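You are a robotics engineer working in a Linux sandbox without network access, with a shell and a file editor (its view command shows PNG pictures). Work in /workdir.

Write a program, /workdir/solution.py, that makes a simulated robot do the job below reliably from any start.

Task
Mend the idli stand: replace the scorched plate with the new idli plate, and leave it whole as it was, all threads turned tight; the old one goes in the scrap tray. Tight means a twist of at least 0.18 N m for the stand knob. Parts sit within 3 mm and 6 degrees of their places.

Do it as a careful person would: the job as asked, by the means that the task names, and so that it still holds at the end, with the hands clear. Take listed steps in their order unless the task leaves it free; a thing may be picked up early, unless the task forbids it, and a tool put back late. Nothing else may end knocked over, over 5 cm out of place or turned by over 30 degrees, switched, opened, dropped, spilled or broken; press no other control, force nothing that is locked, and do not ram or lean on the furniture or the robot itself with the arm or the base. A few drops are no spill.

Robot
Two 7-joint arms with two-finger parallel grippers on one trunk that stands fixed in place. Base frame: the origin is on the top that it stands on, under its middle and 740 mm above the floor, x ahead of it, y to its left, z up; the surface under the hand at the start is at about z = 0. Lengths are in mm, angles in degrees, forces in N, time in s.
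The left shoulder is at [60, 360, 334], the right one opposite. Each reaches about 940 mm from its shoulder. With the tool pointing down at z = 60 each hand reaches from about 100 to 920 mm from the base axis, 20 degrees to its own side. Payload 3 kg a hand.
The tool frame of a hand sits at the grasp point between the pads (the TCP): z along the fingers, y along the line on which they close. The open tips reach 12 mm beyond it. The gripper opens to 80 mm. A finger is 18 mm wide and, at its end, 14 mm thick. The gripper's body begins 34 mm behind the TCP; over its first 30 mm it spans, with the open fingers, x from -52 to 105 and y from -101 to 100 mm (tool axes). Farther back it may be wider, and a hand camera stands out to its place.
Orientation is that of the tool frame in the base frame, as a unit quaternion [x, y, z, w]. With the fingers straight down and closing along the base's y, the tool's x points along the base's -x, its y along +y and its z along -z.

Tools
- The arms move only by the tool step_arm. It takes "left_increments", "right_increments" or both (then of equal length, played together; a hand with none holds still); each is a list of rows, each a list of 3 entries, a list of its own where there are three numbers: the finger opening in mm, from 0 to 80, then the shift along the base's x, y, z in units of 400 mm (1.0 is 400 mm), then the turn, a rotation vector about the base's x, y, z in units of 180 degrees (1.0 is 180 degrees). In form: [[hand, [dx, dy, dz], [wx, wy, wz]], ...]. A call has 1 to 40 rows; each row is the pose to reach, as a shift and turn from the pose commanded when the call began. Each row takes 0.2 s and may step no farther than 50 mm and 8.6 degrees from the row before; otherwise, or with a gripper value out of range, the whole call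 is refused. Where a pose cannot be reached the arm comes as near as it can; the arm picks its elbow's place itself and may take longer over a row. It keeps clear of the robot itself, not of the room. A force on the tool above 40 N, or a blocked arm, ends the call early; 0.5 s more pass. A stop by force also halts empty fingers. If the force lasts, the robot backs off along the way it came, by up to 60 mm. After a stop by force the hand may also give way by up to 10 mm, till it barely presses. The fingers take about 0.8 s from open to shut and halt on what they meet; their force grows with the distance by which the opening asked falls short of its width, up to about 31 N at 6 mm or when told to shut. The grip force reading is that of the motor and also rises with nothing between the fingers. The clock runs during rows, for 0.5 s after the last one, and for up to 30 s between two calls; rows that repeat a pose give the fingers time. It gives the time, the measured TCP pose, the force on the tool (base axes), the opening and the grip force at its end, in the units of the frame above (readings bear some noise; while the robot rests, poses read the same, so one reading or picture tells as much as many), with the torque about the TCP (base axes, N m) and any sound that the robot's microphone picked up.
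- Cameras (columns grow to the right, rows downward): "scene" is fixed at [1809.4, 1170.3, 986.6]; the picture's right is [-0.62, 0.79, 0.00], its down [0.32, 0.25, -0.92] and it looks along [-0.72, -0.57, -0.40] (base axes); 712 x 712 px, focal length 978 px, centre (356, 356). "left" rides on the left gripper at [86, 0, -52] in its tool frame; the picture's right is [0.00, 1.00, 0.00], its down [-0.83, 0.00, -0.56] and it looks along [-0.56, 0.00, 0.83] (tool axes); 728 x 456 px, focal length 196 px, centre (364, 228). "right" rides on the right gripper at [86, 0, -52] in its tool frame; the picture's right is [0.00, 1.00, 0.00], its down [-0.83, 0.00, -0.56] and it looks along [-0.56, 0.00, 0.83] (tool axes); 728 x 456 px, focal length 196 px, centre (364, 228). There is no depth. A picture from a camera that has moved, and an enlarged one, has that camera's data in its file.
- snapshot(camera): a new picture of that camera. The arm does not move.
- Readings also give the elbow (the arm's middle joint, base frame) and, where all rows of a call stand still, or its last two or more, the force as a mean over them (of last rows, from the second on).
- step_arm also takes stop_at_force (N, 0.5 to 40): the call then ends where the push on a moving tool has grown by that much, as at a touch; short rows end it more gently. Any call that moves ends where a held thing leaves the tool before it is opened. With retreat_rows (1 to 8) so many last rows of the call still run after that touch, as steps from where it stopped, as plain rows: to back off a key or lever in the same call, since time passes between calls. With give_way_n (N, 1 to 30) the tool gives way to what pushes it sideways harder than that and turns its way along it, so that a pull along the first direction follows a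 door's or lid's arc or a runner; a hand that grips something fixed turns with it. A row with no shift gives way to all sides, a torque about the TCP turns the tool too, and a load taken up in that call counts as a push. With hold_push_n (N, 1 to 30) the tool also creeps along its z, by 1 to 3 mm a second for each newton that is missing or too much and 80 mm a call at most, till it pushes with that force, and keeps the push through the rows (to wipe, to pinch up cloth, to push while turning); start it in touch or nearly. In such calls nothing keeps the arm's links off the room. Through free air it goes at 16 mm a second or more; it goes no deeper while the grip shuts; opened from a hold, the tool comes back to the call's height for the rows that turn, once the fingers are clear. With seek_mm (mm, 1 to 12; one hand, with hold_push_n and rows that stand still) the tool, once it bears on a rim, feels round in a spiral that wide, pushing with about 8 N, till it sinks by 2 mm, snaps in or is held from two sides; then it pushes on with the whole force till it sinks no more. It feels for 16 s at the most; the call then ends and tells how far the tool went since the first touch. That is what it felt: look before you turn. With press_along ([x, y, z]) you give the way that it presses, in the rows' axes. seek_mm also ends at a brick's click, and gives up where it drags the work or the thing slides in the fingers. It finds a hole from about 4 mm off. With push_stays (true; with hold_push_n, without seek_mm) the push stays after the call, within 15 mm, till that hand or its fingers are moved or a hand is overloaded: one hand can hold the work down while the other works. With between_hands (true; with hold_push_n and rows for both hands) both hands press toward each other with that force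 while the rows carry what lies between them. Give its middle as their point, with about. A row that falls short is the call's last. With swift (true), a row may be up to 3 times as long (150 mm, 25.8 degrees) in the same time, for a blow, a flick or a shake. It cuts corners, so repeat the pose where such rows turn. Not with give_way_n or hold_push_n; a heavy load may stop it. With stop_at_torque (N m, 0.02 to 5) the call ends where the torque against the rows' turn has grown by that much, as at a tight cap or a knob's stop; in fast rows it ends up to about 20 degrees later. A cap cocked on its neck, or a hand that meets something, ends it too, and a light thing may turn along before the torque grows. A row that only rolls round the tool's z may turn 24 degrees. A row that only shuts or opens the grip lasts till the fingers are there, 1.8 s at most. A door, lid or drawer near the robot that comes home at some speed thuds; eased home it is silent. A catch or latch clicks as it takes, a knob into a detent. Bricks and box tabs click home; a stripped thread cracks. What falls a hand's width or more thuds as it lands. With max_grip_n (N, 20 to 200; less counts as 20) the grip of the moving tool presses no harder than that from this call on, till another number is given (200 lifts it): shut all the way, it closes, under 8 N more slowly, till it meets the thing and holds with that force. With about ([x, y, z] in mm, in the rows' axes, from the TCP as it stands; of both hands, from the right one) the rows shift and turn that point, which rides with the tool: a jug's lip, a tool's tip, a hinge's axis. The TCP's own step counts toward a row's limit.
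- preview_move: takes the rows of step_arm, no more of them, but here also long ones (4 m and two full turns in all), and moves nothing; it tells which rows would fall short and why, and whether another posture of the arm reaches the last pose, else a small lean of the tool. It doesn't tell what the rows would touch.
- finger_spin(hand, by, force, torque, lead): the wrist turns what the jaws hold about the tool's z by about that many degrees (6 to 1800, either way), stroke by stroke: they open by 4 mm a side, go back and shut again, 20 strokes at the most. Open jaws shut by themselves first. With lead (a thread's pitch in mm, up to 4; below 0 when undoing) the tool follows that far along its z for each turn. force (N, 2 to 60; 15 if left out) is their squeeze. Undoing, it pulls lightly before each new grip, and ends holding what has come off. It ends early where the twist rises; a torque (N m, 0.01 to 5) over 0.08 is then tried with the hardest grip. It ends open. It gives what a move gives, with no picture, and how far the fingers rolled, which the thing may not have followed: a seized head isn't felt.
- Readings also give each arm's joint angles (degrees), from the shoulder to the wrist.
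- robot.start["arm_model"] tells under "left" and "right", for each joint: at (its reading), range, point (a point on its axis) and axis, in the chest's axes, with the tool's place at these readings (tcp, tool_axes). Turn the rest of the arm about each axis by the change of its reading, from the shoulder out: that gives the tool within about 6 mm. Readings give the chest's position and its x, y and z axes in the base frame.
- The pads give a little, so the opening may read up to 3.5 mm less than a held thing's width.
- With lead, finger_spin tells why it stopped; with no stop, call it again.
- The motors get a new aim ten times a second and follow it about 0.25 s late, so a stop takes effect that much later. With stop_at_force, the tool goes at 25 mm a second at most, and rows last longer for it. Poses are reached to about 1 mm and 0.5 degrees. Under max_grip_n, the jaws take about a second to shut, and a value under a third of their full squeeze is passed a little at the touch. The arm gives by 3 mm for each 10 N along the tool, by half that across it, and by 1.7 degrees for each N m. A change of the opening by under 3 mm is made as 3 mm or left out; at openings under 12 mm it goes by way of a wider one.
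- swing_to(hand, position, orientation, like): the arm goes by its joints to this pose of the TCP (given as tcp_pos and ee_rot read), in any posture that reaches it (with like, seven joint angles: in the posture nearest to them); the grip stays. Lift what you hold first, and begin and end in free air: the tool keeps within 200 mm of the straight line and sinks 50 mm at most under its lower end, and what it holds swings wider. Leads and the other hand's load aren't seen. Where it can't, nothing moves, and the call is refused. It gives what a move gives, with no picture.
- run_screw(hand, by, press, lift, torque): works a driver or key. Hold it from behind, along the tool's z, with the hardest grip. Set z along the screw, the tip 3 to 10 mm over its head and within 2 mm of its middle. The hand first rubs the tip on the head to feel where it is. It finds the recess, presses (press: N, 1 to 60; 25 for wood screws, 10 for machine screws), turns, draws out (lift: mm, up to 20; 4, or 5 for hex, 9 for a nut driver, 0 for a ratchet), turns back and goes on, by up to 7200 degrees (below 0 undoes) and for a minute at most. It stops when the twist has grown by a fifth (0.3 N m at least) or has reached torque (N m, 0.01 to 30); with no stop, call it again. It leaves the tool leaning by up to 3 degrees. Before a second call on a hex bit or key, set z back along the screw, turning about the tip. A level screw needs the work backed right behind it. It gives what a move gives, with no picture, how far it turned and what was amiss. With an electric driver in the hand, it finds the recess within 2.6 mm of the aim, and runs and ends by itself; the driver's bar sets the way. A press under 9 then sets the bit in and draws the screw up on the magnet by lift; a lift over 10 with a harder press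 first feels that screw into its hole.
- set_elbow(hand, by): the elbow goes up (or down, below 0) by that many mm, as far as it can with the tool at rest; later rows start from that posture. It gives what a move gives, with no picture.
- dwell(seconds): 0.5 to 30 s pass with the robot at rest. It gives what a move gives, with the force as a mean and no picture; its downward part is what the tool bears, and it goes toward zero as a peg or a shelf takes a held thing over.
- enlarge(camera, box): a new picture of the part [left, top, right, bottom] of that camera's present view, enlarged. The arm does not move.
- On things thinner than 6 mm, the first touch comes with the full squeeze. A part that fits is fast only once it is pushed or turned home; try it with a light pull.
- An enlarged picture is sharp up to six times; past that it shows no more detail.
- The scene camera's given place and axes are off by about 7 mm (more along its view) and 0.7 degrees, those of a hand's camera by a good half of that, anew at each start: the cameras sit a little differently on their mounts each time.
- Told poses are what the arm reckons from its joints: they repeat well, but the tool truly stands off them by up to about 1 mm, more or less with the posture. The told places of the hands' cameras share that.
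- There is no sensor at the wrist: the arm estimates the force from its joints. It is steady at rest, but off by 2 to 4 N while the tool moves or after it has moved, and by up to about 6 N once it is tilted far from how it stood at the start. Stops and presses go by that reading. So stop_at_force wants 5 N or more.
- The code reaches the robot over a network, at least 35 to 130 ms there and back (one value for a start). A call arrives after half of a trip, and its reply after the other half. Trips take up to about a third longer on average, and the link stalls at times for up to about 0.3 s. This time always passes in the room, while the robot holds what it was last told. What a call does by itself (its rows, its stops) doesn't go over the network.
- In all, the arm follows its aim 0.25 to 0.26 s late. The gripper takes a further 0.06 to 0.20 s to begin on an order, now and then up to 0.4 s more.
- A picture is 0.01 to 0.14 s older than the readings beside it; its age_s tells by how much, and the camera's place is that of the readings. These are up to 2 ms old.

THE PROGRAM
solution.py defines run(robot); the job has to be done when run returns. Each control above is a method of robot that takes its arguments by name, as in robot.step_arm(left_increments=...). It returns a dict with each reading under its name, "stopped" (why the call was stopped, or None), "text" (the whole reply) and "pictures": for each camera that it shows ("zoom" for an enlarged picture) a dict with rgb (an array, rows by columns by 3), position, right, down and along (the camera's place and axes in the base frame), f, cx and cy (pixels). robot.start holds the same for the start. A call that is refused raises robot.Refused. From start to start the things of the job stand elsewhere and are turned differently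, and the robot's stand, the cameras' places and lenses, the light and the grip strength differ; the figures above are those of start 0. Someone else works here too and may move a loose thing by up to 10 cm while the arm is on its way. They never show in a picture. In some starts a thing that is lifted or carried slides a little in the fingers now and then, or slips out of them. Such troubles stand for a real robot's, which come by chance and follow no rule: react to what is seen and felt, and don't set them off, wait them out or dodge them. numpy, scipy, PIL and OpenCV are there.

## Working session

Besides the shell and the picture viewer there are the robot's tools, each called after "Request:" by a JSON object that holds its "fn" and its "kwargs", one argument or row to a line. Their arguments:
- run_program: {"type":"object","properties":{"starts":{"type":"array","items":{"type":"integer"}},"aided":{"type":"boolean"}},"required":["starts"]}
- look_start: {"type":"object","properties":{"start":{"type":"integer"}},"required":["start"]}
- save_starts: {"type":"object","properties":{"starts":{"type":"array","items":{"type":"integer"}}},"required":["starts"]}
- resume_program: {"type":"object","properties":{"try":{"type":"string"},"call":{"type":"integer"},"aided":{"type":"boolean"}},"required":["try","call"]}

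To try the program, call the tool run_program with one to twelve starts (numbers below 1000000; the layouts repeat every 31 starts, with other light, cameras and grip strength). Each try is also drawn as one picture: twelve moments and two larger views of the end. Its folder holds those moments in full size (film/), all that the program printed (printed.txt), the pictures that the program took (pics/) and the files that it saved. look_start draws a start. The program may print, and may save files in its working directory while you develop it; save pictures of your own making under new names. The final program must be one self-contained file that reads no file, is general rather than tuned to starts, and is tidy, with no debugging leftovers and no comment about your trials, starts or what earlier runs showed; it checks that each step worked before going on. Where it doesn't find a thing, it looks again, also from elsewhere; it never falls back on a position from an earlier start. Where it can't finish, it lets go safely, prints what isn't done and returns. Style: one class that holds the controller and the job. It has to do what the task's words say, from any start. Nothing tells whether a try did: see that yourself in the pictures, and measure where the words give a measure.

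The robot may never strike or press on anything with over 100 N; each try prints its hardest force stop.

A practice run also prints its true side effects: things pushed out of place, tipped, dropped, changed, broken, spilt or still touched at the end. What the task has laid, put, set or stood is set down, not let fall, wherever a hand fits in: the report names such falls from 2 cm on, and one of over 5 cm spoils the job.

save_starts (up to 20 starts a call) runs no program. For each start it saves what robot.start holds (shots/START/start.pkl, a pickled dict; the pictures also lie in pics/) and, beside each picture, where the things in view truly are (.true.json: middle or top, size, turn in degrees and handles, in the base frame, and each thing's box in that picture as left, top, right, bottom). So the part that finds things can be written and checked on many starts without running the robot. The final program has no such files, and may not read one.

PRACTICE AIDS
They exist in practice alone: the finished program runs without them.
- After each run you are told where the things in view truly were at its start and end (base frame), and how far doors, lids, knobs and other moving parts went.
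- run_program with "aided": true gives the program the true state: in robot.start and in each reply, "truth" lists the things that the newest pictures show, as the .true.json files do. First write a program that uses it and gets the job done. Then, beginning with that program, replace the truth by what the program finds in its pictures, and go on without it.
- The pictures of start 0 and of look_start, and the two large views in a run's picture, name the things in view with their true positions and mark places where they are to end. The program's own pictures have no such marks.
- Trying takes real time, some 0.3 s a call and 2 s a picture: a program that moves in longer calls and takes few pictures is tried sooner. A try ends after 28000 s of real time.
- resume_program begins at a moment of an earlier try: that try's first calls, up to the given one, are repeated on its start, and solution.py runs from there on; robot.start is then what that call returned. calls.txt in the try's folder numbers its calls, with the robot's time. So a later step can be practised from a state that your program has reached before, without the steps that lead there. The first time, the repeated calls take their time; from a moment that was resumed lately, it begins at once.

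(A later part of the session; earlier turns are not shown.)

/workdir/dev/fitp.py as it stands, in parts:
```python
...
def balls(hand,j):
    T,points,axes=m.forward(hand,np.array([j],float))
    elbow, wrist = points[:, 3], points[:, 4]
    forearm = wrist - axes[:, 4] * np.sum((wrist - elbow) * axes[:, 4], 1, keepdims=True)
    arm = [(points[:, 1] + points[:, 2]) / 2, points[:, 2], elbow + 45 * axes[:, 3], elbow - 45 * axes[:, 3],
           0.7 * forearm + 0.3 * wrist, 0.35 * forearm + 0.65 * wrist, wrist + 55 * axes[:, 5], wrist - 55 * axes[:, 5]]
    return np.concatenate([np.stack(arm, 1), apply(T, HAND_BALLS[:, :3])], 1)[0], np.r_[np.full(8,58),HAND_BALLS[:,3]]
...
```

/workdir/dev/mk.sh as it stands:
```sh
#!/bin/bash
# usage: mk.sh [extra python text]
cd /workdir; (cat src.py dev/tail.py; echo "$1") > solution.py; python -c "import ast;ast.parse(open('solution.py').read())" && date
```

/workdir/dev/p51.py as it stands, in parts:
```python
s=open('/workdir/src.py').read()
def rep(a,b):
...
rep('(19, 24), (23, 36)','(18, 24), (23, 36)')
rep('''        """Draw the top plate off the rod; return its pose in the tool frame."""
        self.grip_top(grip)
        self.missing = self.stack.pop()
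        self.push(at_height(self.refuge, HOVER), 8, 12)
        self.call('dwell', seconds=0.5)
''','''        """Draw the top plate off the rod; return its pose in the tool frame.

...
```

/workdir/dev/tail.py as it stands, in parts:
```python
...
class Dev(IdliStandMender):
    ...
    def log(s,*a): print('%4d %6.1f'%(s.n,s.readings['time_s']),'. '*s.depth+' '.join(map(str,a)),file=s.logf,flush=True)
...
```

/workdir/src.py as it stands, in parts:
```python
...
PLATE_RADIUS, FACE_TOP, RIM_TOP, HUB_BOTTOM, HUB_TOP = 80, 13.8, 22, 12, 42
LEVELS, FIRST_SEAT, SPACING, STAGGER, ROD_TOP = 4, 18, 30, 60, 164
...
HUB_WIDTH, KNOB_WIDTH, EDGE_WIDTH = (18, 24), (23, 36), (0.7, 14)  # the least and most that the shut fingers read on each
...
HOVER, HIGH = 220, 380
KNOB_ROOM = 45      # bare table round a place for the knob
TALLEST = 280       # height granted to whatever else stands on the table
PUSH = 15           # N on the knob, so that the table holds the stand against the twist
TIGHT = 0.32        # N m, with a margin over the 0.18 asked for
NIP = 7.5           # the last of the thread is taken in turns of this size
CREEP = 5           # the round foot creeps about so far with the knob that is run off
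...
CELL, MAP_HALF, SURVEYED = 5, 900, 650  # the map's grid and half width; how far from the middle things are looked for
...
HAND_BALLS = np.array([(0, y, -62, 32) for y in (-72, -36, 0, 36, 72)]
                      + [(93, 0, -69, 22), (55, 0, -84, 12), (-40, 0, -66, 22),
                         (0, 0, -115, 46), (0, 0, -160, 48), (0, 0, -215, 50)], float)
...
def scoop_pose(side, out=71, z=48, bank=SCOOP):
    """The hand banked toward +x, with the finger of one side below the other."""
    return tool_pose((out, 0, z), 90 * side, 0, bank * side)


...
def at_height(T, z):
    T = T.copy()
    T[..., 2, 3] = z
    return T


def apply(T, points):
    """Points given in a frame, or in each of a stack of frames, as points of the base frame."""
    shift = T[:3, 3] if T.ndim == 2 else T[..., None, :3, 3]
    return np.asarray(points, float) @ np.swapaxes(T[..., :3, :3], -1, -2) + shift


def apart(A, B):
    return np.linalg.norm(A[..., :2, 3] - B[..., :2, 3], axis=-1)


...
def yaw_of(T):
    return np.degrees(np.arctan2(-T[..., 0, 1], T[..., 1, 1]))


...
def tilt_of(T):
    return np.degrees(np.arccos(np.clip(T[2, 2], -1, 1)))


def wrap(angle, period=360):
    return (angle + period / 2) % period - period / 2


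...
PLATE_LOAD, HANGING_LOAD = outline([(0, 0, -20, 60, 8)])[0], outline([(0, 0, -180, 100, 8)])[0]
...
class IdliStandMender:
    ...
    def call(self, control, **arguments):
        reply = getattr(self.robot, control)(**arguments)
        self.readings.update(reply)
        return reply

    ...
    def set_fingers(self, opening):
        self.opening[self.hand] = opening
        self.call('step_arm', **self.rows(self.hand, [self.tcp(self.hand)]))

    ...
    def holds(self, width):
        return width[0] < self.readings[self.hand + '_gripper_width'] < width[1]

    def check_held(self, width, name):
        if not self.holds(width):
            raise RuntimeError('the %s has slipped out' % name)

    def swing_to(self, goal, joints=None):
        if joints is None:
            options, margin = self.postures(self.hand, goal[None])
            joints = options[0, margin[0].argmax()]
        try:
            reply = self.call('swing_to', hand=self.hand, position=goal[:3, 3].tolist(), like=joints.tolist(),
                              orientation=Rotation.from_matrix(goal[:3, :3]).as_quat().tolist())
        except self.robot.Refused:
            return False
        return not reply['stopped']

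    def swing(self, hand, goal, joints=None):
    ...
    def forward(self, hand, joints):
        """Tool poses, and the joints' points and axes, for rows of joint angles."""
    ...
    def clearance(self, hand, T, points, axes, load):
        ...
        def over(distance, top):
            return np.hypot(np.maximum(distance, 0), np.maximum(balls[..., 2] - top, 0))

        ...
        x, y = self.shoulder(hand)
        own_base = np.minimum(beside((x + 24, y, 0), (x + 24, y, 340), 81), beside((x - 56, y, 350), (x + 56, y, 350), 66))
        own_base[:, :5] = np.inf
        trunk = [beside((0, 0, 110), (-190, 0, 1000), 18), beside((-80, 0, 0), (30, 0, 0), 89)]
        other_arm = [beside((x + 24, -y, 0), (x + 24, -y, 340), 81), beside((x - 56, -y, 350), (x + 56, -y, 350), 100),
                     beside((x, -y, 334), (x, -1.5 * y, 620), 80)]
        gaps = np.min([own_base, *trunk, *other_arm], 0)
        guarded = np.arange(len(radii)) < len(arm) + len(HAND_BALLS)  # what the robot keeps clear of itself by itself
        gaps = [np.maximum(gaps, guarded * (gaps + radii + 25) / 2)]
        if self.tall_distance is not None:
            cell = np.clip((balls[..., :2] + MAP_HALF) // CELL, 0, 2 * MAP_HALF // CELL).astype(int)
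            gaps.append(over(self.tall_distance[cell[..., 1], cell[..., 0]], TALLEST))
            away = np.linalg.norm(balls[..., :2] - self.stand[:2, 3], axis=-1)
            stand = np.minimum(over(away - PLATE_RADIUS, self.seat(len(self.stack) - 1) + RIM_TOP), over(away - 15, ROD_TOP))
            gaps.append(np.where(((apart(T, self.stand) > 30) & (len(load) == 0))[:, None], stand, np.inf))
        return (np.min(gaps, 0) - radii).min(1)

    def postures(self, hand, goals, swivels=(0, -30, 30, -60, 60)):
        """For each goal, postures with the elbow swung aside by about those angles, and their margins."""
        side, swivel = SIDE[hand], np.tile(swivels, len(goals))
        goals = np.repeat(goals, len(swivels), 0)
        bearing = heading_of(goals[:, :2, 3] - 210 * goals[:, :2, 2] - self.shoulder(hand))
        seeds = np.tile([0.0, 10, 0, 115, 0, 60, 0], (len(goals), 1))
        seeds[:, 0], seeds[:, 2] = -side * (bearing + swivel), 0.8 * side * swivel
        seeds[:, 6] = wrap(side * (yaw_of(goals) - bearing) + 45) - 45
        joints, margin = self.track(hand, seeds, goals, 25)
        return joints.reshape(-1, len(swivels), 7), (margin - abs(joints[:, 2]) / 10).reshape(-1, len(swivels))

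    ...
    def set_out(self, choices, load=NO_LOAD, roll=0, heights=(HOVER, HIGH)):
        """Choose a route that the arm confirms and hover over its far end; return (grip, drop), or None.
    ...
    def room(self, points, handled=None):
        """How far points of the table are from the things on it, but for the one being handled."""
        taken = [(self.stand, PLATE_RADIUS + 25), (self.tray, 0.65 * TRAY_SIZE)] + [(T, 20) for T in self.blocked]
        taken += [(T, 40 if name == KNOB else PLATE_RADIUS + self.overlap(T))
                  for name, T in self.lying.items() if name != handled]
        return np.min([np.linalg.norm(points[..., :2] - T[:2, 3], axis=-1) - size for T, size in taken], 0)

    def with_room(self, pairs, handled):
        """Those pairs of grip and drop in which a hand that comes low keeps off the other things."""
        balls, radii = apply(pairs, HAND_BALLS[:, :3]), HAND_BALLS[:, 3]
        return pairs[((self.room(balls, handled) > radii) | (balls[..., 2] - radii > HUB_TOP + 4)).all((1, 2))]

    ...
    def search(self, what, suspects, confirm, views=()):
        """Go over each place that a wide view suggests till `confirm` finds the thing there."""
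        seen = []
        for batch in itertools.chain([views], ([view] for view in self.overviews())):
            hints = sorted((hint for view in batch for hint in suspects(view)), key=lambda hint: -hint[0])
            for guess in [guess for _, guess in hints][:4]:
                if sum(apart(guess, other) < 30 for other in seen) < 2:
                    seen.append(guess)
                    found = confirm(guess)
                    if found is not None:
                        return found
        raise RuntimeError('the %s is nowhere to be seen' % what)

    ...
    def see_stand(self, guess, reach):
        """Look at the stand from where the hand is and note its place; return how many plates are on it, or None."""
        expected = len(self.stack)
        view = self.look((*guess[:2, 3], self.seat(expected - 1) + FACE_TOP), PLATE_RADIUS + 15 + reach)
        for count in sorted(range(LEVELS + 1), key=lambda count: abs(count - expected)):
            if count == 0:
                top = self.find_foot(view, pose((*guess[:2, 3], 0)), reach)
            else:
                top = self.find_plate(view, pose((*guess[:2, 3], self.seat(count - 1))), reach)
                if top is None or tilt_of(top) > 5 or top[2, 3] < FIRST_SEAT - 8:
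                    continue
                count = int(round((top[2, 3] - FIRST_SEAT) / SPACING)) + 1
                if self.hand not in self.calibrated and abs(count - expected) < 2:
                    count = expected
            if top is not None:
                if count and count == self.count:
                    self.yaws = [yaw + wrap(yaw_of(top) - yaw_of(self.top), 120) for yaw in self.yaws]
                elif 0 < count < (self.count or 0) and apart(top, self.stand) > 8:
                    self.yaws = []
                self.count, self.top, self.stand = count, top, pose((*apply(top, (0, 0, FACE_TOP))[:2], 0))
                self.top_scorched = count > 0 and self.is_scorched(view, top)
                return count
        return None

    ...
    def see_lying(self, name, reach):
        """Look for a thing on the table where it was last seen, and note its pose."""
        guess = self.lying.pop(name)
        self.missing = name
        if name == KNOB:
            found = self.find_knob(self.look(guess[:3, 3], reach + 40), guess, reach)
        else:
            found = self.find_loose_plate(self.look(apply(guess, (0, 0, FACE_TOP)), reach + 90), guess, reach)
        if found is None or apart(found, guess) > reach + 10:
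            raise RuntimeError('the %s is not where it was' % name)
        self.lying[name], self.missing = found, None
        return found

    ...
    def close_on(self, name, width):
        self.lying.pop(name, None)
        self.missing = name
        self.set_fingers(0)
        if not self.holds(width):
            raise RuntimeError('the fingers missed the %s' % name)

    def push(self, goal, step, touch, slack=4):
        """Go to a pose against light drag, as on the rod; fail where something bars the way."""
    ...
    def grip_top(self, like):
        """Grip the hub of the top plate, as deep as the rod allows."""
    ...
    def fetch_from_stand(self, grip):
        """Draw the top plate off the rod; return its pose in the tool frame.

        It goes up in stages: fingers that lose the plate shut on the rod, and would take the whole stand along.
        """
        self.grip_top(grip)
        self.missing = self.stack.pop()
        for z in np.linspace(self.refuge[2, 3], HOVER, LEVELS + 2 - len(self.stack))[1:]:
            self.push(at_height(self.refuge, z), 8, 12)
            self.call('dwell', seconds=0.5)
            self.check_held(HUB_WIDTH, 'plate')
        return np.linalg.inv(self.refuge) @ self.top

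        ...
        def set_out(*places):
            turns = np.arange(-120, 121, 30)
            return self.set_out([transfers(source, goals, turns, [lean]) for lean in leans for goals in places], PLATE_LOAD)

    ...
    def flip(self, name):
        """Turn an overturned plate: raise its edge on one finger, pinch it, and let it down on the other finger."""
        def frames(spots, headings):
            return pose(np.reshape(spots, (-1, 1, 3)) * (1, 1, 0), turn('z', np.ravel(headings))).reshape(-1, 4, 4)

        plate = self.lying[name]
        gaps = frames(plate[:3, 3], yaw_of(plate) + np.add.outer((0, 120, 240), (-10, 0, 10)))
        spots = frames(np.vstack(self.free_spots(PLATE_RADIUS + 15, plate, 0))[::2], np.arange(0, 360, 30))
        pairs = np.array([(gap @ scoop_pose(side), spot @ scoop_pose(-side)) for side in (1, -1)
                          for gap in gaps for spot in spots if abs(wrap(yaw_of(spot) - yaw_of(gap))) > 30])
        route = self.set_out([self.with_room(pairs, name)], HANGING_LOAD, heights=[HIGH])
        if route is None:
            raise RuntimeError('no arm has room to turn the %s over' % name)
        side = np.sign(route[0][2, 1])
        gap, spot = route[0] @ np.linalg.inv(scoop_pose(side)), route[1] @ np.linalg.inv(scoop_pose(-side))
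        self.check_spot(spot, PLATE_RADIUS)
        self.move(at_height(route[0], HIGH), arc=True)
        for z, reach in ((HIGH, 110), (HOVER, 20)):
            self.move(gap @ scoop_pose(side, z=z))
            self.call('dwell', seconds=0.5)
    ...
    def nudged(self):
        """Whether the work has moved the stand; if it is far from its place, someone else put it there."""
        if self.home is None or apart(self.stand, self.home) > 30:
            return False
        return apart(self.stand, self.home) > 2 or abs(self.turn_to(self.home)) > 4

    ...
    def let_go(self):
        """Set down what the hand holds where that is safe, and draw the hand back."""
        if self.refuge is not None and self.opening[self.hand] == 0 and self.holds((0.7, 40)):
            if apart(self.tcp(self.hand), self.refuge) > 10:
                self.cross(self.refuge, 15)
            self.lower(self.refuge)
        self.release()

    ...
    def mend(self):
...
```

```bash
cd /workdir; cp src.py dev/src_v12.py; cat > dev/p52.py <<'E'
s=open('/workdir/src.py').read()
def rep(a,b):
    global s
    assert s.count(a)==1,(s.count(a),a)
    s=s.replace(a,b)
rep('''TALLEST = 280       # height granted to whatever else stands on the table
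''','''TALLEST = 280       # height granted to whatever else stands on the table
FARTHEST = 780      # a wall may stand behind the table: the hand goes no farther ahead
HUB_SHUT = 14       # this opening squeezes a hub fully, but leaves the rod free if the plate slips out
''')
rep('''        if joints is None:
            options, margin = self.postures(self.hand, goal[None])
            joints = options[0, margin[0].argmax()]
        try:
''','''        """Go to a pose by the joints; return whether there is such a way."""
        if joints is None:
            options, margin = self.postures(self.hand, goal[None])
            joints = options[0, margin[0].argmax()]
        way = self.forward(self.hand, np.linspace(joints, self.readings[self.hand + '_joint angles'], 12, endpoint=False))[0]
        if (apply(way, HAND_BALLS[:, :3])[..., 0] + HAND_BALLS[:, 3]).max() > FARTHEST:
            return False
        try:
''')
rep('''        return not reply['stopped']
''','''        if reply['stopped']:
            raise RuntimeError('the %s hand %s' % (self.hand, reply['stopped']))
        return True
''')
rep('''        gaps = [np.maximum(gaps, guarded * (gaps + radii + 25) / 2)]
''','''        gaps = [np.maximum(gaps, guarded * (gaps + radii + 25) / 2), FARTHEST - balls[..., 0]]
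''')
rep('''        if self.tall_distance is not None:
            cell = np.clip((balls[..., :2] + MAP_HALF) // CELL, 0, 2 * MAP_HALF // CELL).astype(int)
            gaps.append(over(self.tall_distance[cell[..., 1], cell[..., 0]], TALLEST))
''','''        if self.tall_distance is not None:
            gaps.append(over(self.from_tall(balls), TALLEST))
''')
rep('''    def postures(self, hand, goals,''','''    def from_tall(self, points):
        """How far points are from the nearest tall thing, as seen from above."""
        cell = np.clip((points[..., :2] + MAP_HALF) // CELL, 0, 2 * MAP_HALF // CELL).astype(int)
        return self.tall_distance[cell[..., 1], cell[..., 0]]

    def postures(self, hand, goals,''')
rep('''        """Go over each place that a wide view suggests till `confirm` finds the thing there."""
        seen = []
''','''        """Go over each place on the table that a wide view suggests till `confirm` finds the thing there."""
        def on_table(guess):
            return guess[0, 3] < FARTHEST - PLATE_RADIUS and (self.tall_distance is None or self.from_tall(guess[:, 3]) > 0)

        seen = []
''')
rep('''            for guess in [guess for _, guess in hints][:4]:''','''            for guess in [guess for _, guess in hints if on_table(guess)][:4]:''')
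rep('''        for count in sorted(range(LEVELS + 1), key=lambda count: abs(count - expected)):
''','''        possible = [count for count in (expected, expected - 1, expected + 1) if 0 <= count <= LEVELS]
        for count in possible:
''')
rep('''                if top is None or tilt_of(top) > 5 or top[2, 3] < FIRST_SEAT - 8:
                    continue
                count = int(round((top[2, 3] - FIRST_SEAT) / SPACING)) + 1
                if self.hand not in self.calibrated and abs(count - expected) < 2:
                    count = expected
            if top is not None:
''','''                if top is None or tilt_of(top) > 5 or top[2, 3] < FIRST_SEAT - 8:
                    continue
                count = int(round((top[2, 3] - FIRST_SEAT) / SPACING)) + 1
                if self.hand not in self.calibrated and abs(count - expected) < 2:
                    count = expected
            if top is not None and count in possible:
''')
rep('''        self.missing = name
        self.set_fingers(0)
        if not self.holds(width):''','''        self.missing = name
        self.set_fingers(HUB_SHUT if width is HUB_WIDTH else 0)
        if not self.holds(width):''')
rep('''        self.set_fingers(0)
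        if not self.holds(HUB_WIDTH):''','''        self.set_fingers(HUB_SHUT)
        if not self.holds(HUB_WIDTH):''')
rep('''        """Draw the top plate off the rod; return its pose in the tool frame.

        It goes up in stages: fingers that lose the plate shut on the rod, and would take the whole stand along.
        """
        self.grip_top(grip)
        self.missing = self.stack.pop()
        for z in np.linspace(self.refuge[2, 3], HOVER, LEVELS + 2 - len(self.stack))[1:]:
            self.push(at_height(self.refuge, z), 8, 12)
            self.call('dwell', seconds=0.5)
            self.check_held(HUB_WIDTH, 'plate')
''','''        """Draw the top plate off the rod; return its pose in the tool frame."""
        self.grip_top(grip)
        self.missing = self.stack.pop()
        self.push(at_height(self.refuge, HOVER), 8, 12)
        self.call('dwell', seconds=0.5)
''')
rep('''        if self.refuge is not None and self.opening[self.hand] == 0 and self.holds((0.7, 40)):
''','''        shut = self.opening[self.hand]
        if self.refuge is not None and shut <= HUB_SHUT and self.holds((shut + 0.7, 40)):
''')
rep('''        pairs = np.array([(gap @ scoop_pose(side), spot @ scoop_pose(-side)) for side in (1, -1)
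                          for gap in gaps for spot in spots if abs(wrap(yaw_of(spot) - yaw_of(gap))) > 30])
        route = self.set_out([self.with_room(pairs, name)], HANGING_LOAD, heights=[HIGH])
''','''        pairs = self.with_room(np.array([(gap @ scoop_pose(side), spot @ scoop_pose(-side)) for side in (1, -1) for gap in gaps
                                         for spot in spots if abs(wrap(yaw_of(spot) - yaw_of(gap))) > 30]), name)
        roomy = self.room(2 * plate[:2, 3] - pairs[:, 0, :2, 3], name) > 35  # behind the plate, where it slides to
        route = self.set_out([pairs[roomy], pairs[~roomy]], HANGING_LOAD, heights=[HIGH])
''')
rep('apart(self.stand, self.home) > 30:','apart(self.stand, self.home) > 45:')
open('/workdir/src.py','w').write(s)
E
python dev/p52.py; grep -n "def slip" -r dev | head; tail -n 22 runs/054_start255/solution.py
```

```text
IdliStandMender.see_held=_h
for _n in 'survey put_back loosen align_top take_knob_off put_knob_on tighten unstack restack shift recover flip right_knob inspect search_plate search_stand search_knob'.split(): _wrap(_n,1)
for _n in 'twist see_knob_height grip_top calibrate see_stand see_lying see_held close_on thread set_out search_tray'.split(): _wrap(_n,0)
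def run(robot):
    if RESUME:
        st=pickle.load(open(RESUME,'rb')); s0=pickle.load(open(os.path.dirname(RESUME)+'/start.pkl','rb'))
        now=dict(robot.start); robot.start={**s0,**({'truth':[]} if 'truth' in now else {})}
        d=Dev(robot); d.readings.update(now); d.__dict__.update(st); d.depth=0
    else:
        pickle.dump({k:v for k,v in robot.start.items() if k!='truth'},open('start.pkl','wb')); d=Dev(robot)
    try: HOOK(d) if HOOK else d.mend()
    except Exception: d.log(traceback.format_exc()[-700:]); d.log(d.readings['text'].replace('\n',' | ')[-1500:]); print('FAILED')
RESUME=None; HOOK=None
def HOOK(d):
    # emulate a slip on the rod: the fingers lose the hub part way up and shut again
    push=d.push; done=set()
    def p(goal,step,touch,slack=4):
        level=len(d.stack)
        if (step,touch)==(8,12) and level not in done and level in (0,2,3) and d.tcp(d.hand)[2,3]>d.refuge[2,3]+(40 if level==0 else 10):
            done.add(level); d.set_fingers(26); d.set_fingers(0); d.log('SLIP',level,d.readings[d.hand+'_gripper_width'])
        return push(goal,step,touch,slack)
    d.push=p; d.mend()
```

```bash
cd /workdir; cat > dev/p53.py <<'E'
s=open('/workdir/src.py').read()
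def rep(a,b):
    global s
    assert s.count(a)==1,(s.count(a),a)
    s=s.replace(a,b)
rep('''        way = self.forward(self.hand, np.linspace(joints, self.readings[self.hand + '_joint angles'], 12, endpoint=False))[0]
        if (apply(way, HAND_BALLS[:, :3])[..., 0] + HAND_BALLS[:, 3]).max() > FARTHEST:
            return False
''','''        way = self.forward(self.hand, np.linspace(self.readings[self.hand + '_joint angles'], joints, 12))[0]
        ahead = (apply(way, HAND_BALLS[:, :3])[..., 0] + HAND_BALLS[:, 3]).max(1)
        if ahead.max() > max(FARTHEST, ahead[0]):
            return False
''')
open('/workdir/src.py','w').write(s)
E
python dev/p53.py; cat > dev/hook_slip.py <<'E'
def HOOK(d):
    push=d.push; done=set()
    def p(goal,step,touch,slack=4):
        level=len(d.stack)
        if (step,touch)==(8,12) and level not in done and level in (0,2,3):
            push(at_height(goal,d.refuge[2,3]+(40 if level==0 else 12)),step,touch,slack)
            done.add(level); d.set_fingers(26); d.set_fingers(HUB_SHUT); d.log('SLIP',level,d.readings[d.hand+'_gripper_width'])
        return push(goal,step,touch,slack)
    d.push=p; d.mend()
E
dev/mk.sh "$(cat dev/hook_slip.py)"
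```

```text
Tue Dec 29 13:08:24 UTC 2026
```

Request:
{"fn": "run_program", "kwargs": {
  "starts": [255,230,220,217],
  "aided": true
}}

```text
start 255: the program ran to its end; ended at 1260 s after 845 calls; force stops 0; side effects: none; picture: runs/055_start255/film.png
truly, at the start (base frame, mm): idli plate middle [257.0, 241.0, 23.0], turned -68.0 degrees; idli plate middle [215.0, 120.0, 69.0], turned -52.0 degrees; idli plate middle [215.0, 120.0, 99.0], turned -112.0 degrees; idli plate middle [215.0, 120.0, 129.0], turned -52.0 degrees; stand knob middle [215.0, 120.0, 163.0], turned -112.0 degrees; scorched plate middle [215.0, 120.0, 39.0], turned -113.0 degrees; scrap top [241.0, -149.0, 4.0], turned -100.0 degrees; idli stand leaflet middle [619.0, -65.0, 133.0], turned -85.0 degrees; scrap tray middle [241.0, -149.0, 14.0], turned -100.0 degrees
truly, at the end (base frame, mm): idli stand foot middle [214.0, 119.0, 82.0], turned -101.0 degrees; idli plate middle [215.0, 119.0, 39.0], turned -111.0 degrees; idli plate middle [215.0, 119.0, 69.0], turned -52.0 degrees; idli plate middle [215.0, 118.0, 99.0], turned -112.0 degrees; idli plate middle [215.0, 119.0, 129.0], turned -52.0 degrees; stand knob middle [214.0, 119.0, 163.0], turned -50.0 degrees; scorched plate middle [242.0, -149.0, 25.0], turned -121.0 degrees; scrap top [242.0, -150.0, 4.0], turned -100.0 degrees
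unstack: the plate has slipped out
Done: the stand is mended, its knob tightened with about 0.41 N m.

start 230: the program ran to its end; ended at 1362 s after 865 calls; force stops 0; side effects: none; picture: runs/055_start230/film.png
truly, at the start (base frame, mm): idli stand foot middle [321.0, 104.0, 82.0], turned -65.0 degrees; idli plate middle [345.0, 268.0, 21.0], turned 29.0 degrees; idli plate middle [321.0, 104.0, 69.0], turned 18.0 degrees; idli plate middle [322.0, 104.0, 99.0], turned -31.0 degrees; idli plate middle [321.0, 104.0, 129.0], turned 29.0 degrees; stand knob middle [321.0, 104.0, 163.0], turned -64.0 degrees; scorched plate middle [322.0, 104.0, 39.0], turned -32.0 degrees; scrap top [301.0, -154.0, 4.0], turned -102.0 degrees; idli stand leaflet middle [659.0, 3.0, 133.0], turned -98.0 degrees; scrap tray middle [301.0, -154.0, 14.0], turned -102.0 degrees
truly, at the end (base frame, mm): idli stand foot middle [322.0, 104.0, 82.0], turned -61.0 degrees; idli plate middle [322.0, 104.0, 39.0], turned -30.0 degrees; idli plate middle [321.0, 103.0, 69.0], turned 30.0 degrees; idli plate middle [321.0, 104.0, 99.0], turned -30.0 degrees; idli plate middle [321.0, 104.0, 129.0], turned 149.0 degrees; stand knob middle [322.0, 104.0, 163.0], turned -14.0 degrees; scorched plate middle [301.0, -155.0, 25.0], turned -30.0 degrees; scrap top [301.0, -154.0, 4.0], turned -102.0 degrees
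unstack: the plate has slipped out
Done: the stand is mended, its knob tightened with about 0.33 N m.

start 220: the program ran to its end; ended at 1172 s after 820 calls; force stops 0; side effects: none; picture: runs/055_start220/film.png
truly, at the start (base frame, mm): idli stand foot middle [369.0, 232.0, 82.0], turned -36.0 degrees; idli plate middle [245.0, 368.0, 21.0], turned -78.0 degrees; idli plate middle [369.0, 232.0, 69.0], turned 24.0 degrees; idli plate middle [368.0, 232.0, 99.0], turned -36.0 degrees; idli plate middle [369.0, 232.0, 129.0], turned 24.0 degrees; stand knob middle [369.0, 232.0, 163.0], turned -36.0 degrees; scorched plate middle [369.0, 232.0, 39.0], turned -36.0 degrees; scrap top [270.0, -13.0, 4.0], turned -89.0 degrees; idli stand leaflet middle [660.0, 242.0, 133.0], turned -85.0 degrees
truly, at the end (base frame, mm): idli stand foot middle [369.0, 235.0, 82.0], turned -32.0 degrees; idli plate middle [370.0, 235.0, 39.0], turned -34.0 degrees; idli plate middle [370.0, 235.0, 69.0], turned 25.0 degrees; idli plate middle [370.0, 235.0, 99.0], turned -35.0 degrees; idli plate middle [370.0, 234.0, 129.0], turned 24.0 degrees; scorched plate middle [271.0, -14.0, 25.0], turned -33.0 degrees; scrap top [270.0, -13.0, 4.0], turned -89.0 degrees
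unstack: the plate has slipped out
Done: the stand is mended, its knob tightened with about 0.58 N m.

start 217: the program ran to its end; ended at 1250 s after 854 calls; force stops 0; side effects: none; picture: runs/055_start217/film.png
truly, at the start (base frame, mm): idli stand foot middle [372.0, -166.0, 82.0], turned 34.0 degrees; idli plate middle [221.0, -155.0, 21.0], turned 91.0 degrees; idli plate middle [372.0, -165.0, 69.0], turned 94.0 degrees; idli plate middle [371.0, -165.0, 99.0], turned 34.0 degrees; idli plate middle [371.0, -165.0, 129.0], turned 94.0 degrees; stand knob middle [372.0, -166.0, 163.0], turned 34.0 degrees; scorched plate middle [372.0, -166.0, 39.0], turned 34.0 degrees
truly, at the end (base frame, mm): idli stand foot middle [370.0, -166.0, 82.0], turned 37.0 degrees; idli plate middle [370.0, -165.0, 39.0], turned 155.0 degrees; idli plate middle [370.0, -165.0, 69.0], turned 95.0 degrees; idli plate middle [370.0, -165.0, 99.0], turned -86.0 degrees; idli plate middle [371.0, -165.0, 129.0], turned 95.0 degrees; stand knob middle [370.0, -166.0, 163.0], turned 43.0 degrees; scorched plate middle [196.0, 124.0, 25.0], turned 47.0 degrees; scrap top [196.0, 125.0, 4.0], turned 11.0 degrees
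unstack: the plate has slipped out
restack: the fingers missed the new plate
Done: the stand is mended, its knob tightened with about 0.53 N m.
```

```bash
cd /workdir; for r in 055_start255 055_start217; do echo == $r; grep -v -E 'twist|EXTRA' runs/$r/log.txt | grep -E 'SLIP|grip_top|close_on|! |left the tool|see_held' | cut -c1-200 | head -40; done; grep -E 'flip|TRUTH|set_out' runs/055_start230/log.txt | head -8 | cut -c1-200
```

```text
== 055_start255
 211  337.1 . close_on r knob (23,36) -> None <217.4 121.9 172.4 y119.7 t179.4> 28.5 35.0
 245  393.2 . grip_top r -> None <218.6 120.6 147.3 y-60.2 t138.1> 20.4 24.2
 248  397.6 . SLIP 3 20.2
 251  402.3 . see_held r -> <-31.7 0.1 40.2 y-24.0 t138.0> q0.55 <217.3 123.4 169.0 y-29.2 t0.2>
 254  408.8 . see_held r -> <-31.6 0.0 40.2 y-24.1 t138.2> q0.63 <429.5 389.9 168.8 y-29.1 t0.3>
 286  466.3 . grip_top l -> None <219.8 121.5 115.9 y-0.1 t137.9> 21.7 29.0
 289  469.9 . SLIP 2 21.3
 292  476.2 . see_held l -> <-31.8 -0.2 38.2 y-29.8 t137.9> q0.71 <217.5 121.6 170.5 y37.5 t0.0>
 295  483.4 . see_held l -> <-31.8 -0.2 38.2 y-29.8 t138.0> q0.75 <270.3 489.8 170.3 y37.5 t0.1>
 324  530.1 . grip_top l -> None <219.5 119.9 86.4 y-59.9 t138.3> 20.9 27.6
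 327  538.4 . see_held l -> <-24.4 0.6 30.3 y-29.6 t138.4> q0.71 <218.5 121.6 180.7 y-22.6 t0.1>
 330  548.4 . see_held l -> <-24.1 0.4 30.0 y-29.5 t138.3> q0.72 <450.1 569.7 181.6 y-22.7 t0.1>
 358  593.0 . grip_top l -> None <219.9 119.7 67.2 y-29.8 t138.1> 20.2 21.5
 361  597.7 . SLIP 0 14.0
 363  605.0 . ! unstack RuntimeError('the plate has slipped out') at ['unstack', 'lay_plate', '_h', 'see_held', 'check_held'] <220.2 119.1 219.2 y-29.8 t138.1> 14.0
 391  637.3 . grip_top l -> None <219.8 120.4 66.9 y-45.0 t137.9> 21.3 27.8
 394  646.5 . see_held l -> <-31.9 0.3 37.6 y-69.6 t137.9> q0.76 <218.4 121.9 170.3 y29.6 t0.1>
 397  651.7 . see_held l -> <-31.3 0.1 37.8 y-69.8 t138.0> q0.78 <242.6 -149.8 170.8 y29.6 t0.1>
 426  691.2 . close_on l new plate (18,24) -> None <259.5 248.3 40.0 y-0.1 t138.3> 21.6 34.8
 430  696.4 . see_held l -> <-25.3 -0.2 31.2 y26.9 t138.3> q0.68 <256.7 248.3 179.1 y-34.3 t0.0>
 433  700.4 . see_held l -> <-25.4 0.2 31.2 y26.9 t138.3> q0.70 <219.5 121.6 179.7 y-84.5 t0.1>
 470  749.1 . close_on l plate 2 (18,24) -> None <450.6 568.5 38.6 y-60.2 t137.8> 20.9 28.7
 474  754.3 . see_held l -> <-24.4 0.0 29.6 y-29.4 t138.0> q0.74 <449.7 570.4 181.4 y-23.1 t0.2>
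 477  764.3 . see_held l -> <-24.8 -0.0 29.9 y-29.4 t137.8> q0.68 <218.9 121.5 181.9 y-24.8 t0.3>
 512  809.5 . close_on l plate 3 (18,24) -> None <266.9 490.6 38.4 y0.5 t138.1> 20.2 21.2
 516  814.7 . see_held l -> <-25.2 -0.3 29.2 y-51.3 t138.0> q0.71 <266.7 490.5 181.4 y59.7 t0.4>
 519  821.6 . see_held l -> <-25.2 0.1 29.3 y-51.3 t137.9> q0.69 <218.8 122.5 181.4 y35.2 t0.2>
 556  866.8 . close_on l plate 4 (18,24) -> None <431.3 388.1 38.0 y-59.7 t138.1> 20.2 20.7
 560  872.0 . see_held l -> <-24.3 0.1 29.4 y-23.4 t138.2> q0.68 <430.6 389.0 181.8 y-29.5 t0.3>
 563  878.9 . see_held l -> <-24.4 -0.1 29.4 y-23.4 t138.1> q0.68 <219.1 121.2 182.1 y-24.9 t0.4>
 605  936.9 . close_on r knob (23,36) -> None <379.6 0.8 17.5 y135.1 t179.9> 29.9 35.0
== 055_start217
 213  322.0 . close_on l knob (23,36) -> None <368.5 -167.4 172.4 y29.9 t179.8> 30.0 45.2
 250  385.3 . grip_top r -> None <371.0 -166.9 146.4 y-30.1 t137.9> 20.8 35.9
 253  388.6 . SLIP 3 20.0
 256  393.3 . see_held r -> <-32.8 0.2 38.2 y-37.7 t137.8> q0.69 <370.3 -166.1 169.3 y16.0 t0.2>
 259  398.3 . see_held r -> <-32.8 0.3 38.1 y-37.7 t137.8> q0.77 <440.4 -359.4 169.6 y16.0 t0.2>
 287  441.2 . grip_top r -> None <369.5 -164.2 116.5 y75.0 t137.9> 21.6 44.8
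 290  444.5 . SLIP 2 21.2
 293  450.6 . see_held r -> <-32.0 0.7 38.6 y118.8 t137.7> q0.62 <368.5 -165.9 169.7 y-37.1 t0.2>
 296  457.3 . see_held r -> <-31.6 0.4 39.2 y118.7 t138.0> q0.64 <289.4 -460.1 170.0 y-97.0 t0.3>
 323  500.6 . grip_top r -> None <368.1 -164.3 85.8 y134.9 t137.7> 21.6 44.4
 326  508.8 . see_held r -> <-23.8 0.4 29.0 y118.6 t137.6> q0.61 <368.8 -166.4 182.9 y23.0 t0.2>
 329  515.8 . see_held r -> <-23.9 0.0 29.0 y118.7 t137.6> q0.63 <409.7 220.7 182.7 y82.9 t0.3>
 354  557.6 . grip_top r -> None <370.0 -167.3 66.8 y-45.1 t138.1> 20.6 35.4
 357  562.6 . SLIP 0 13.6
 359  569.9 . ! unstack RuntimeError('the plate has slipped out') at ['unstack', 'lay_plate', '_h', 'see_held', 'check_held'] <370.3 -168.1 220.2 y-45.0 t138.1> 13.6
 387  604.3 . grip_top r -> None <370.2 -168.4 67.2 y-45.1 t137.8> 20.6 35.8
 390  613.5 . see_held r -> <-31.6 -0.1 37.1 y-5.6 t137.9> q0.62 <368.6 -166.7 171.1 y-37.6 t0.1>
 393  620.0 . see_held r -> <-31.2 -0.1 37.5 y-5.5 t138.0> q0.64 <195.1 124.8 171.5 y-37.7 t0.1>
 422  659.2 . ! restack RuntimeError('the fingers missed the new plate') at ['restack', 'fetch_from_table', 'close_on'] <219.8 -153.3 40.6 y105.1 t138.0> 14.4
 458  716.9 . close_on l new plate (18,24) -> None <133.1 -127.3 40.9 y0.0 t137.8> 20.2 32.1
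 462  722.0 . see_held l -> <-26.0 -0.2 31.5 y-0.6 t137.9> q0.64 <130.9 -126.9 178.5 y1.0 t0.2>
 465  727.2 . see_held l -> <-26.5 0.8 30.8 y-0.7 t137.8> q0.61 <366.2 -166.6 179.6 y82.7 t0.1>
 497  772.5 . close_on l plate 2 (18,24) -> None <408.4 217.9 38.3 y-120.0 t138.2> 21.6 36.0
 501  777.6 . see_held l -> <-24.4 -0.3 30.1 y162.3 t138.3> q0.64 <408.7 220.1 181.0 y82.9 t0.2>
 504  784.9 . see_held l -> <-24.5 -0.0 29.5 y162.4 t138.1> q0.66 <366.6 -168.5 181.5 y22.4 t0.4>
 544  842.0 . close_on r plate 3 (18,24) -> None <292.7 -459.1 37.9 y15.2 t138.2> 21.6 45.0
 548  847.2 . see_held r -> <-23.6 0.3 29.5 y118.9 t138.1> q0.62 <291.2 -459.4 182.7 y-97.0 t0.3>
 551  853.5 . see_held r -> <-23.4 -0.6 29.6 y118.8 t138.1> q0.63 <366.6 -168.4 182.6 y-157.5 t0.3>
 588  895.5 . close_on r plate 4 (18,24) -> None <441.1 -360.9 38.7 y-30.2 t138.0> 20.2 31.7
 592  900.6 . see_held r -> <-24.7 -0.0 29.3 y-37.5 t138.0> q0.71 <440.3 -360.9 181.5 y15.6 t0.1>
 595  904.9 . see_held r -> <-24.8 -0.1 29.7 y-37.5 t138.1> q0.67 <368.1 -167.6 181.5 y22.7 t0.1>
 637  961.0 . close_on l knob (23,36) -> None <431.5 31.2 16.8 y30.0 t179.7> 30.0 44.2
  75  129.6 TRUTH stand foot [321, 104, 82] y-65 t0 | idli plate [345, 268, 21] y29 t180 | idli plate [321, 104, 69] y18 t0 | idli plate [322, 104, 99] y-31 t0 | idli plate [321, 104, 129] y29 t0 | st
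  75  129.6 . > flip new plate
  93  171.9 . . set_out l -> (<371.2 333.3 48.0 y-20.9 t136.0>,<411.5 434.5 48.0 y60.0 t136.0>) [ -9 -11   9 124 -20 105  61]
 131  241.2 TRUTH stand foot [321, 104, 82] y-65 t0 | idli plate [367, 460, 21] y17 t0 | idli plate [321, 103, 69] y18 t0 | idli plate [322, 103, 99] y-31 t0 | idli plate [321, 103, 129] y29 t0 | stan
 140  261.4 . set_out r -> (<321.1 103.3 167.0 y75.0 t180.0>,<321.1 103.3 167.0 y75.0 t180.0>) [ 54   6   7 129  -1  45 -14]
 248  423.7 TRUTH stand foot [322, 104, 82] y-63 t0 | idli plate [367, 460, 21] y17 t0 | idli plate [322, 104, 69] y19 t0 | idli plate [322, 104, 99] y-29 t0 | idli plate [321, 104, 129] y31 t0 | stan
 254  434.6 . set_out r -> (<321.2 104.5 167.0 y105.0 t180.0>,<470.0 270.0 17.0 y105.0 t180.0>) [ 56  44   1  70  -1  67 -48]
 281  475.7 TRUTH stand foot [322, 104, 82] y-63 t0 | idli plate [367, 460, 21] y17 t0 | idli plate [321, 104, 69] y19 t0 | idli plate [321, 104, 99] y-29 t0 | idli plate [321, 104, 129] y31 t0 | stan
```

```bash
cd /workdir; sed -i 's/^HUB_SHUT = 14 /HUB_SHUT = 12 /' src.py; grep -n HUB_SHUT src.py | head -1; sed -n 1,200p runs/055_start230/log.txt | grep -v EXTRA | sed -n 8,32p | cut -c1-250; grep -l '> flip' runs/04[4-7]*/log.txt | sed 's/.*start//; s/.log.txt//' | awk '{print $1, $1%31}' | tr '\n' ';'
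dev/mk.sh "RESUME='/workdir/runs/054_start230/state_075.pkl'
def HOOK(d):
    mv=d.move; so=d.set_out
    def m(*a,**k):
        r=mv(*a,**k)
        T=d.robot.snapshot(camera='scene')['truth']
        d.log('MOVE',_fmt(d.tcp(d.hand)),d.readings[d.hand+'_wrist_force'],[(t['name'][-10:],t['centre'],t.get('tilt')) for t in T if 'foot' in t['name'] or 'knob' in t['name'] or (t['name']=='idli plate' and t['centre'][1]>150)])
        return r
    d.set_out=lambda ch,*a,**k: so([np.concatenate(ch)],*a,**k)
    d.move=m; d.flip(NEW)
"
```

```text
37:HUB_SHUT = 12       # this opening squeezes a hub fully, but leaves the rod free if the plate slips out
  75  129.6 TRUTH stand foot [321, 104, 82] y-65 t0 | idli plate [345, 268, 21] y29 t180 | idli plate [321, 104, 69] y18 t0 | idli plate [322, 104, 99] y-31 t0 | idli plate [321, 104, 129] y29 t0 | stand knob [321, 104, 163] y-64 t0 | ched plate [322
  75  129.6 > shift new plate
  75  129.6 . > flip new plate
  81  149.9 . . PREVIEW right hand would fall short: row 16, 17 (row 16: the arm would meet the other arm; short by 134.0 mm and 0.0 degrees; another posture of the arm reaches the last pose)
  84  151.5 . . PREVIEW right hand would fall short: row 16, 17 (row 16: the arm would meet the other arm; short by 136.0 mm and 0.0 degrees; another posture of the arm reaches the last pose)
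  93  171.9 . . set_out l -> (<371.2 333.3 48.0 y-20.9 t136.0>,<411.5 434.5 48.0 y60.0 t136.0>) [ -9 -11   9 124 -20 105  61]
  98  179.2 . . see_lying l new plate 110 -> <346.2 268.0 43.7 y179.5 t178.8> q0.43
 101  183.6 . . see_lying l new plate 20 -> <345.2 268.7 43.2 y179.0 t179.2> q0.41
 117  209.9 . . close_on l new plate (0.70,14) -> None <330.9 231.7 132.2 y-20.5 t158.3> 1.8 34.4
 122  225.1 . . STOP step_arm left [385.0, 449.0, 100.1] F [4.1, 0.2, 0.3] M [0.12, 0.24, 0.21] w 1.8 stopped in row 10 (left hand): the force on the tool changed by as much as was asked; the commanded pose now l {}
 130  241.2 . . see_lying l new plate 50 -> <366.8 460.7 -0.1 y-73.1 t1.0> q0.51
 131  241.2 TRUTH stand foot [321, 104, 82] y-65 t0 | idli plate [367, 460, 21] y17 t0 | idli plate [321, 103, 69] y18 t0 | idli plate [322, 103, 99] y-31 t0 | idli plate [321, 103, 129] y29 t0 | stand knob [321, 104, 163] y-64 t0 | ched plate [322, 
 131  241.2 > loosen
 140  261.4 . set_out r -> (<321.1 103.3 167.0 y75.0 t180.0>,<321.1 103.3 167.0 y75.0 t180.0>) [ 54   6   7 129  -1  45 -14]
 141  261.4 . see_stand r -> 4 <321.0 104.2 108.1 y-60.6 t0.3> False q0.81
 155  277.6 . see_stand r -> 4 <321.3 104.0 108.2 y-60.5 t0.0> False q0.71
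 155  277.6 . twist r -> (0.10,0.13) <321.7 104.7 166.8 y15.1 t179.7> 29.4 33.9
 157  279.5 . see_stand r -> 4 <320.6 105.5 108.1 y-61.0 t0.2> False q0.71
 157  279.5 . twist r -> (0.54,0.15) <321.8 104.9 166.8 y30.0 t179.7> 29.4 33.9
 159  282.9 . see_stand r -> 4 <321.1 105.3 108.4 y-61.3 t0.1> False q0.66
 159  282.9 . twist r -> (0.25,0.15) <321.1 105.4 166.4 y150.2 t179.2> 29.7 33.8
 165  292.7 . see_stand r -> 4 <320.8 105.8 108.3 y-62.0 t0.1> False q0.63
 165  292.7 . twist r -> (0.69,0.03) <322.8 104.7 168.0 y150.2 t179.9> 30.0 33.9
 171  302.1 . see_stand r -> 4 <321.0 104.9 108.3 y-61.0 t0.1> False q0.63
 171  302.1 . twist r -> (0.94,-0.01) <322.4 104.3 167.9 y150.3 t180.0> 30.0 33.7
106 13;137 13;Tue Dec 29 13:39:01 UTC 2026
```

Request:
{"fn": "resume_program", "kwargs": {
  "try": "054_start230",
  "call": 75,
  "aided": true
}}

```text
start 230: the program ran to its end; ended at 212 s after 64 calls; force stops 0; side effects: none; picture: runs/056_start230/film.png
truly, at the start (base frame, mm): idli stand foot middle [321.0, 104.0, 82.0], turned -65.0 degrees; idli plate middle [345.0, 268.0, 21.0], turned 29.0 degrees; idli plate middle [321.0, 104.0, 69.0], turned 18.0 degrees; idli plate middle [322.0, 104.0, 99.0], turned -31.0 degrees; idli plate middle [321.0, 104.0, 129.0], turned 29.0 degrees; stand knob middle [321.0, 104.0, 163.0], turned -64.0 degrees; scorched plate middle [322.0, 104.0, 39.0], turned -32.0 degrees; scrap top [301.0, -154.0, 4.0], turned -102.0 degrees; idli stand leaflet middle [659.0, 3.0, 133.0], turned -98.0 degrees; scrap tray middle [301.0, -154.0, 14.0], turned -102.0 degrees
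truly, at the end (base frame, mm): idli stand foot middle [308.0, 79.0, 82.0], turned -60.0 degrees; idli plate middle [451.0, 425.0, 21.0], turned 4.0 degrees; idli plate middle [308.0, 78.0, 69.0], turned 23.0 degrees; idli plate middle [308.0, 78.0, 99.0], turned -25.0 degrees; idli plate middle [308.0, 78.0, 129.0], turned 35.0 degrees; stand knob middle [308.0, 79.0, 163.0], turned -59.0 degrees; scorched plate middle [308.0, 78.0, 39.0], turned -27.0 degrees; scrap top [301.0, -154.0, 4.0], turned -102.0 degrees
FAILED
```

```bash
cd /workdir; grep -v EXTRA runs/056_start230/log.txt | cut -c1-230 | head -40
```

```text
  75  132.6 > flip new plate
  79  136.7 . MOVE <451.6 434.6 379.8 y59.7 t136.2> [2.6, 0.2, 1.7] [('stand foot', [321.0, 104.0, 82.0], 0), ('idli plate', [345.0, 268.0, 21.0], 180), ('stand knob', [321.0, 104.0, 163.0], 0)]
  80  138.0 . set_out l -> (<381.3 328.7 48.0 y-30.6 t136.0>,<451.5 434.5 48.0 y60.0 t136.0>) [ -1  -4   2 116 -20 106  62]
  83  143.4 . MOVE <381.4 328.8 380.9 y-30.1 t136.3> [3.3, 1.4, 0.5] [('stand foot', [321.0, 104.0, 82.0], 0), ('idli plate', [345.0, 268.0, 21.0], 180), ('stand knob', [321.0, 104.0, 163.0], 0)]
  85  144.4 . MOVE <380.9 329.1 379.2 y-31.1 t135.9> [4.1, 1.3, 0.5] [('stand foot', [321.0, 104.0, 82.0], 0), ('idli plate', [345.0, 268.0, 21.0], 180), ('stand knob', [321.0, 104.0, 163.0], 0)]
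  87  145.8 . see_lying l new plate 110 -> <346.5 267.8 42.4 y179.7 t178.7> q0.40
  89  149.1 . MOVE <382.8 328.9 220.1 y-30.1 t136.1> [3.8, 1.5, 2.0] [('stand foot', [321.0, 104.0, 82.0], 0), ('idli plate', [345.0, 268.0, 21.0], 180), ('stand knob', [321.0, 104.0, 163.0], 0)]
  91  150.4 . see_lying l new plate 20 -> <345.5 267.5 41.5 y179.3 t179.6> q0.43
  94  154.5 . MOVE <381.6 328.4 70.0 y-31.1 t135.8> [4.0, 0.0, 2.0] [('stand foot', [321.0, 104.0, 82.0], 0), ('idli plate', [345.0, 268.0, 21.0], 180), ('stand knob', [321.0, 104.0, 163.0], 0)]
  97  156.7 . MOVE <381.5 328.3 70.0 y-30.7 t136.2> [4.3, 0.7, 1.2] [('stand foot', [321.0, 104.0, 82.0], 0), ('idli plate', [345.0, 268.0, 21.0], 180), ('stand knob', [321.0, 104.0, 163.0], 0)]
 100  158.9 . MOVE <381.9 328.7 69.9 y-30.0 t136.2> [3.6, 0.4, 1.9] [('stand foot', [321.0, 104.0, 82.0], 0), ('idli plate', [345.0, 268.0, 21.0], 180), ('stand knob', [321.0, 104.0, 163.0], 0)]
 102  161.2 . MOVE <382.2 328.7 48.1 y-30.7 t135.7> [4.5, 0.7, 1.6] [('stand foot', [321.0, 104.0, 82.0], 0), ('idli plate', [345.0, 268.0, 21.0], 180), ('stand knob', [321.0, 104.0, 163.0], 0)]
 104  163.2 . MOVE <372.3 313.3 47.7 y-30.7 t135.7> [3.7, 1.2, 2.5] [('stand foot', [321.0, 104.0, 82.0], 0), ('idli plate', [345.0, 268.0, 21.0], 180), ('stand knob', [321.0, 104.0, 163.0], 0)]
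 106  165.2 . MOVE <369.9 308.3 77.5 y-30.0 t121.2> [4.2, -0.8, 1.6] [('stand foot', [321.0, 104.0, 82.0], 0), ('idli plate', [343.0, 260.0, 23.0], 164), ('stand knob', [321.0, 104.0, 163.0], 0)]
 108  167.5 . MOVE <364.7 300.2 110.3 y-31.6 t112.0> [6.0, 1.4, 0.4] [('stand foot', [321.0, 104.0, 82.0], 0), ('idli plate', [337.0, 251.0, 38.0], 153), ('stand knob', [321.0, 104.0, 163.0], 0)]
 110  169.9 . MOVE <349.5 274.9 136.9 y-31.0 t119.9> [5.6, 0.9, 1.1] [('stand foot', [321.0, 104.0, 82.0], 0), ('idli plate', [329.0, 238.0, 52.0], 140), ('stand knob', [321.0, 104.0, 163.0], 0)]
 112  172.3 . MOVE <331.0 242.3 147.8 y-30.3 t140.5> [3.4, 1.8, 0.5] [('stand foot', [321.0, 104.0, 82.0], 0), ('idli plate', [322.0, 231.0, 65.0], 126), ('stand knob', [321.0, 104.0, 163.0], 0)]
 114  174.0 . MOVE <325.9 235.1 138.4 y-30.5 t157.5> [0.6, 0.5, 0.8] [('stand foot', [321.0, 104.0, 82.0], 0), ('idli plate', [321.0, 230.0, 66.0], 125), ('stand knob', [321.0, 104.0, 163.0], 0)]
 117  177.3 . MOVE <324.7 233.5 133.1 y-30.5 t157.6> [1.7, 0.6, 0.7] [('stand foot', [321.0, 104.0, 82.0], 0), ('idli plate', [318.0, 224.0, 72.0], 117), ('stand knob', [321.0, 104.0, 163.0], 0)]
 118  178.6 . close_on l new plate (0.70,14) -> None <324.8 233.6 133.2 y-30.5 t157.7> 1.8 33.8
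 120  180.7 . MOVE <348.1 271.9 142.7 y-30.5 t157.7> [2.2, -0.3, 1.1] [('stand foot', [308.0, 79.0, 82.0], 0), ('idli plate', [339.0, 259.0, 84.0], 112), ('stand knob', [308.0, 79.0, 163.0], 0)]
 122  185.3 . MOVE <347.8 271.2 379.9 y-30.5 t157.7> [2.5, 0.7, -0.7] [('stand foot', [308.0, 79.0, 82.0], 0), ('idli plate', [339.0, 259.0, 321.0], 112), ('stand knob', [308.0, 79.0, 163.0], 0)]
 124  190.4 . MOVE <425.4 450.2 379.6 y59.8 t136.0> [2.5, -1.0, -0.8] [('stand foot', [308.0, 79.0, 82.0], 0), ('idli plate', [383.0, 472.0, 342.0], 46), ('stand knob', [308.0, 79.0, 163.0], 0)]
 126  194.4 . MOVE <425.4 450.2 125.4 y59.8 t136.0> [2.7, -2.1, -0.3] [('stand foot', [308.0, 79.0, 82.0], 0), ('idli plate', [383.0, 472.0, 88.0], 46), ('stand knob', [308.0, 79.0, 163.0], 0)]
 127  194.4 . STOP step_arm left [426.3, 448.9, 100.1] F [4.1, -1.0, 1.2] M [0.13, 0.3, 0.06] w 1.8 stopped in row 10 (left hand): the force on the tool changed by as much as was asked; the commanded pose now l {}
 128  197.3 . MOVE <426.3 448.9 100.1 y59.9 t135.6> [4.1, -1.0, 1.2] [('stand foot', [308.0, 79.0, 82.0], 0), ('idli plate', [384.0, 472.0, 63.0], 45), ('stand knob', [308.0, 79.0, 163.0], 0)]
 131  203.2 . MOVE <434.5 444.8 48.3 y60.1 t135.9> [2.0, -0.5, 0.3] [('stand foot', [308.0, 79.0, 82.0], 0), ('idli plate', [397.0, 464.0, 27.0], 5), ('stand knob', [308.0, 79.0, 163.0], 0)]
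 133  206.9 . MOVE <463.3 426.5 47.5 y60.0 t135.9> [2.6, 0.2, -0.5] [('stand foot', [308.0, 79.0, 82.0], 0), ('idli plate', [425.0, 447.0, 26.0], 5), ('stand knob', [308.0, 79.0, 163.0], 0)]
 137  210.4 . MOVE <463.0 426.8 220.3 y59.9 t136.1> [3.0, -0.5, 0.0] [('stand foot', [308.0, 79.0, 82.0], 0), ('idli plate', [451.0, 425.0, 21.0], 0), ('stand knob', [308.0, 79.0, 163.0], 0)]
 139  211.7 . ! flip RuntimeError('the new plate is not where it was') at ['flip', 'see_lying'] <463.1 426.8 220.1 y60.1 t136.1> 79.8
 139  211.7 Traceback (most recent call last):
  File "solution.py", line 1682, in run
    try: HOOK(d) if HOOK else d.mend()
         ~~~~^^^
  File "solution.py", line 1694, in HOOK
    d.move=m; d.flip(NEW)
              ~~~~~~^^^^^
  File "solution.py", line 1649, in g
    try: r=f(s,*a,**k)
           ~^^^^^^^^^^
```

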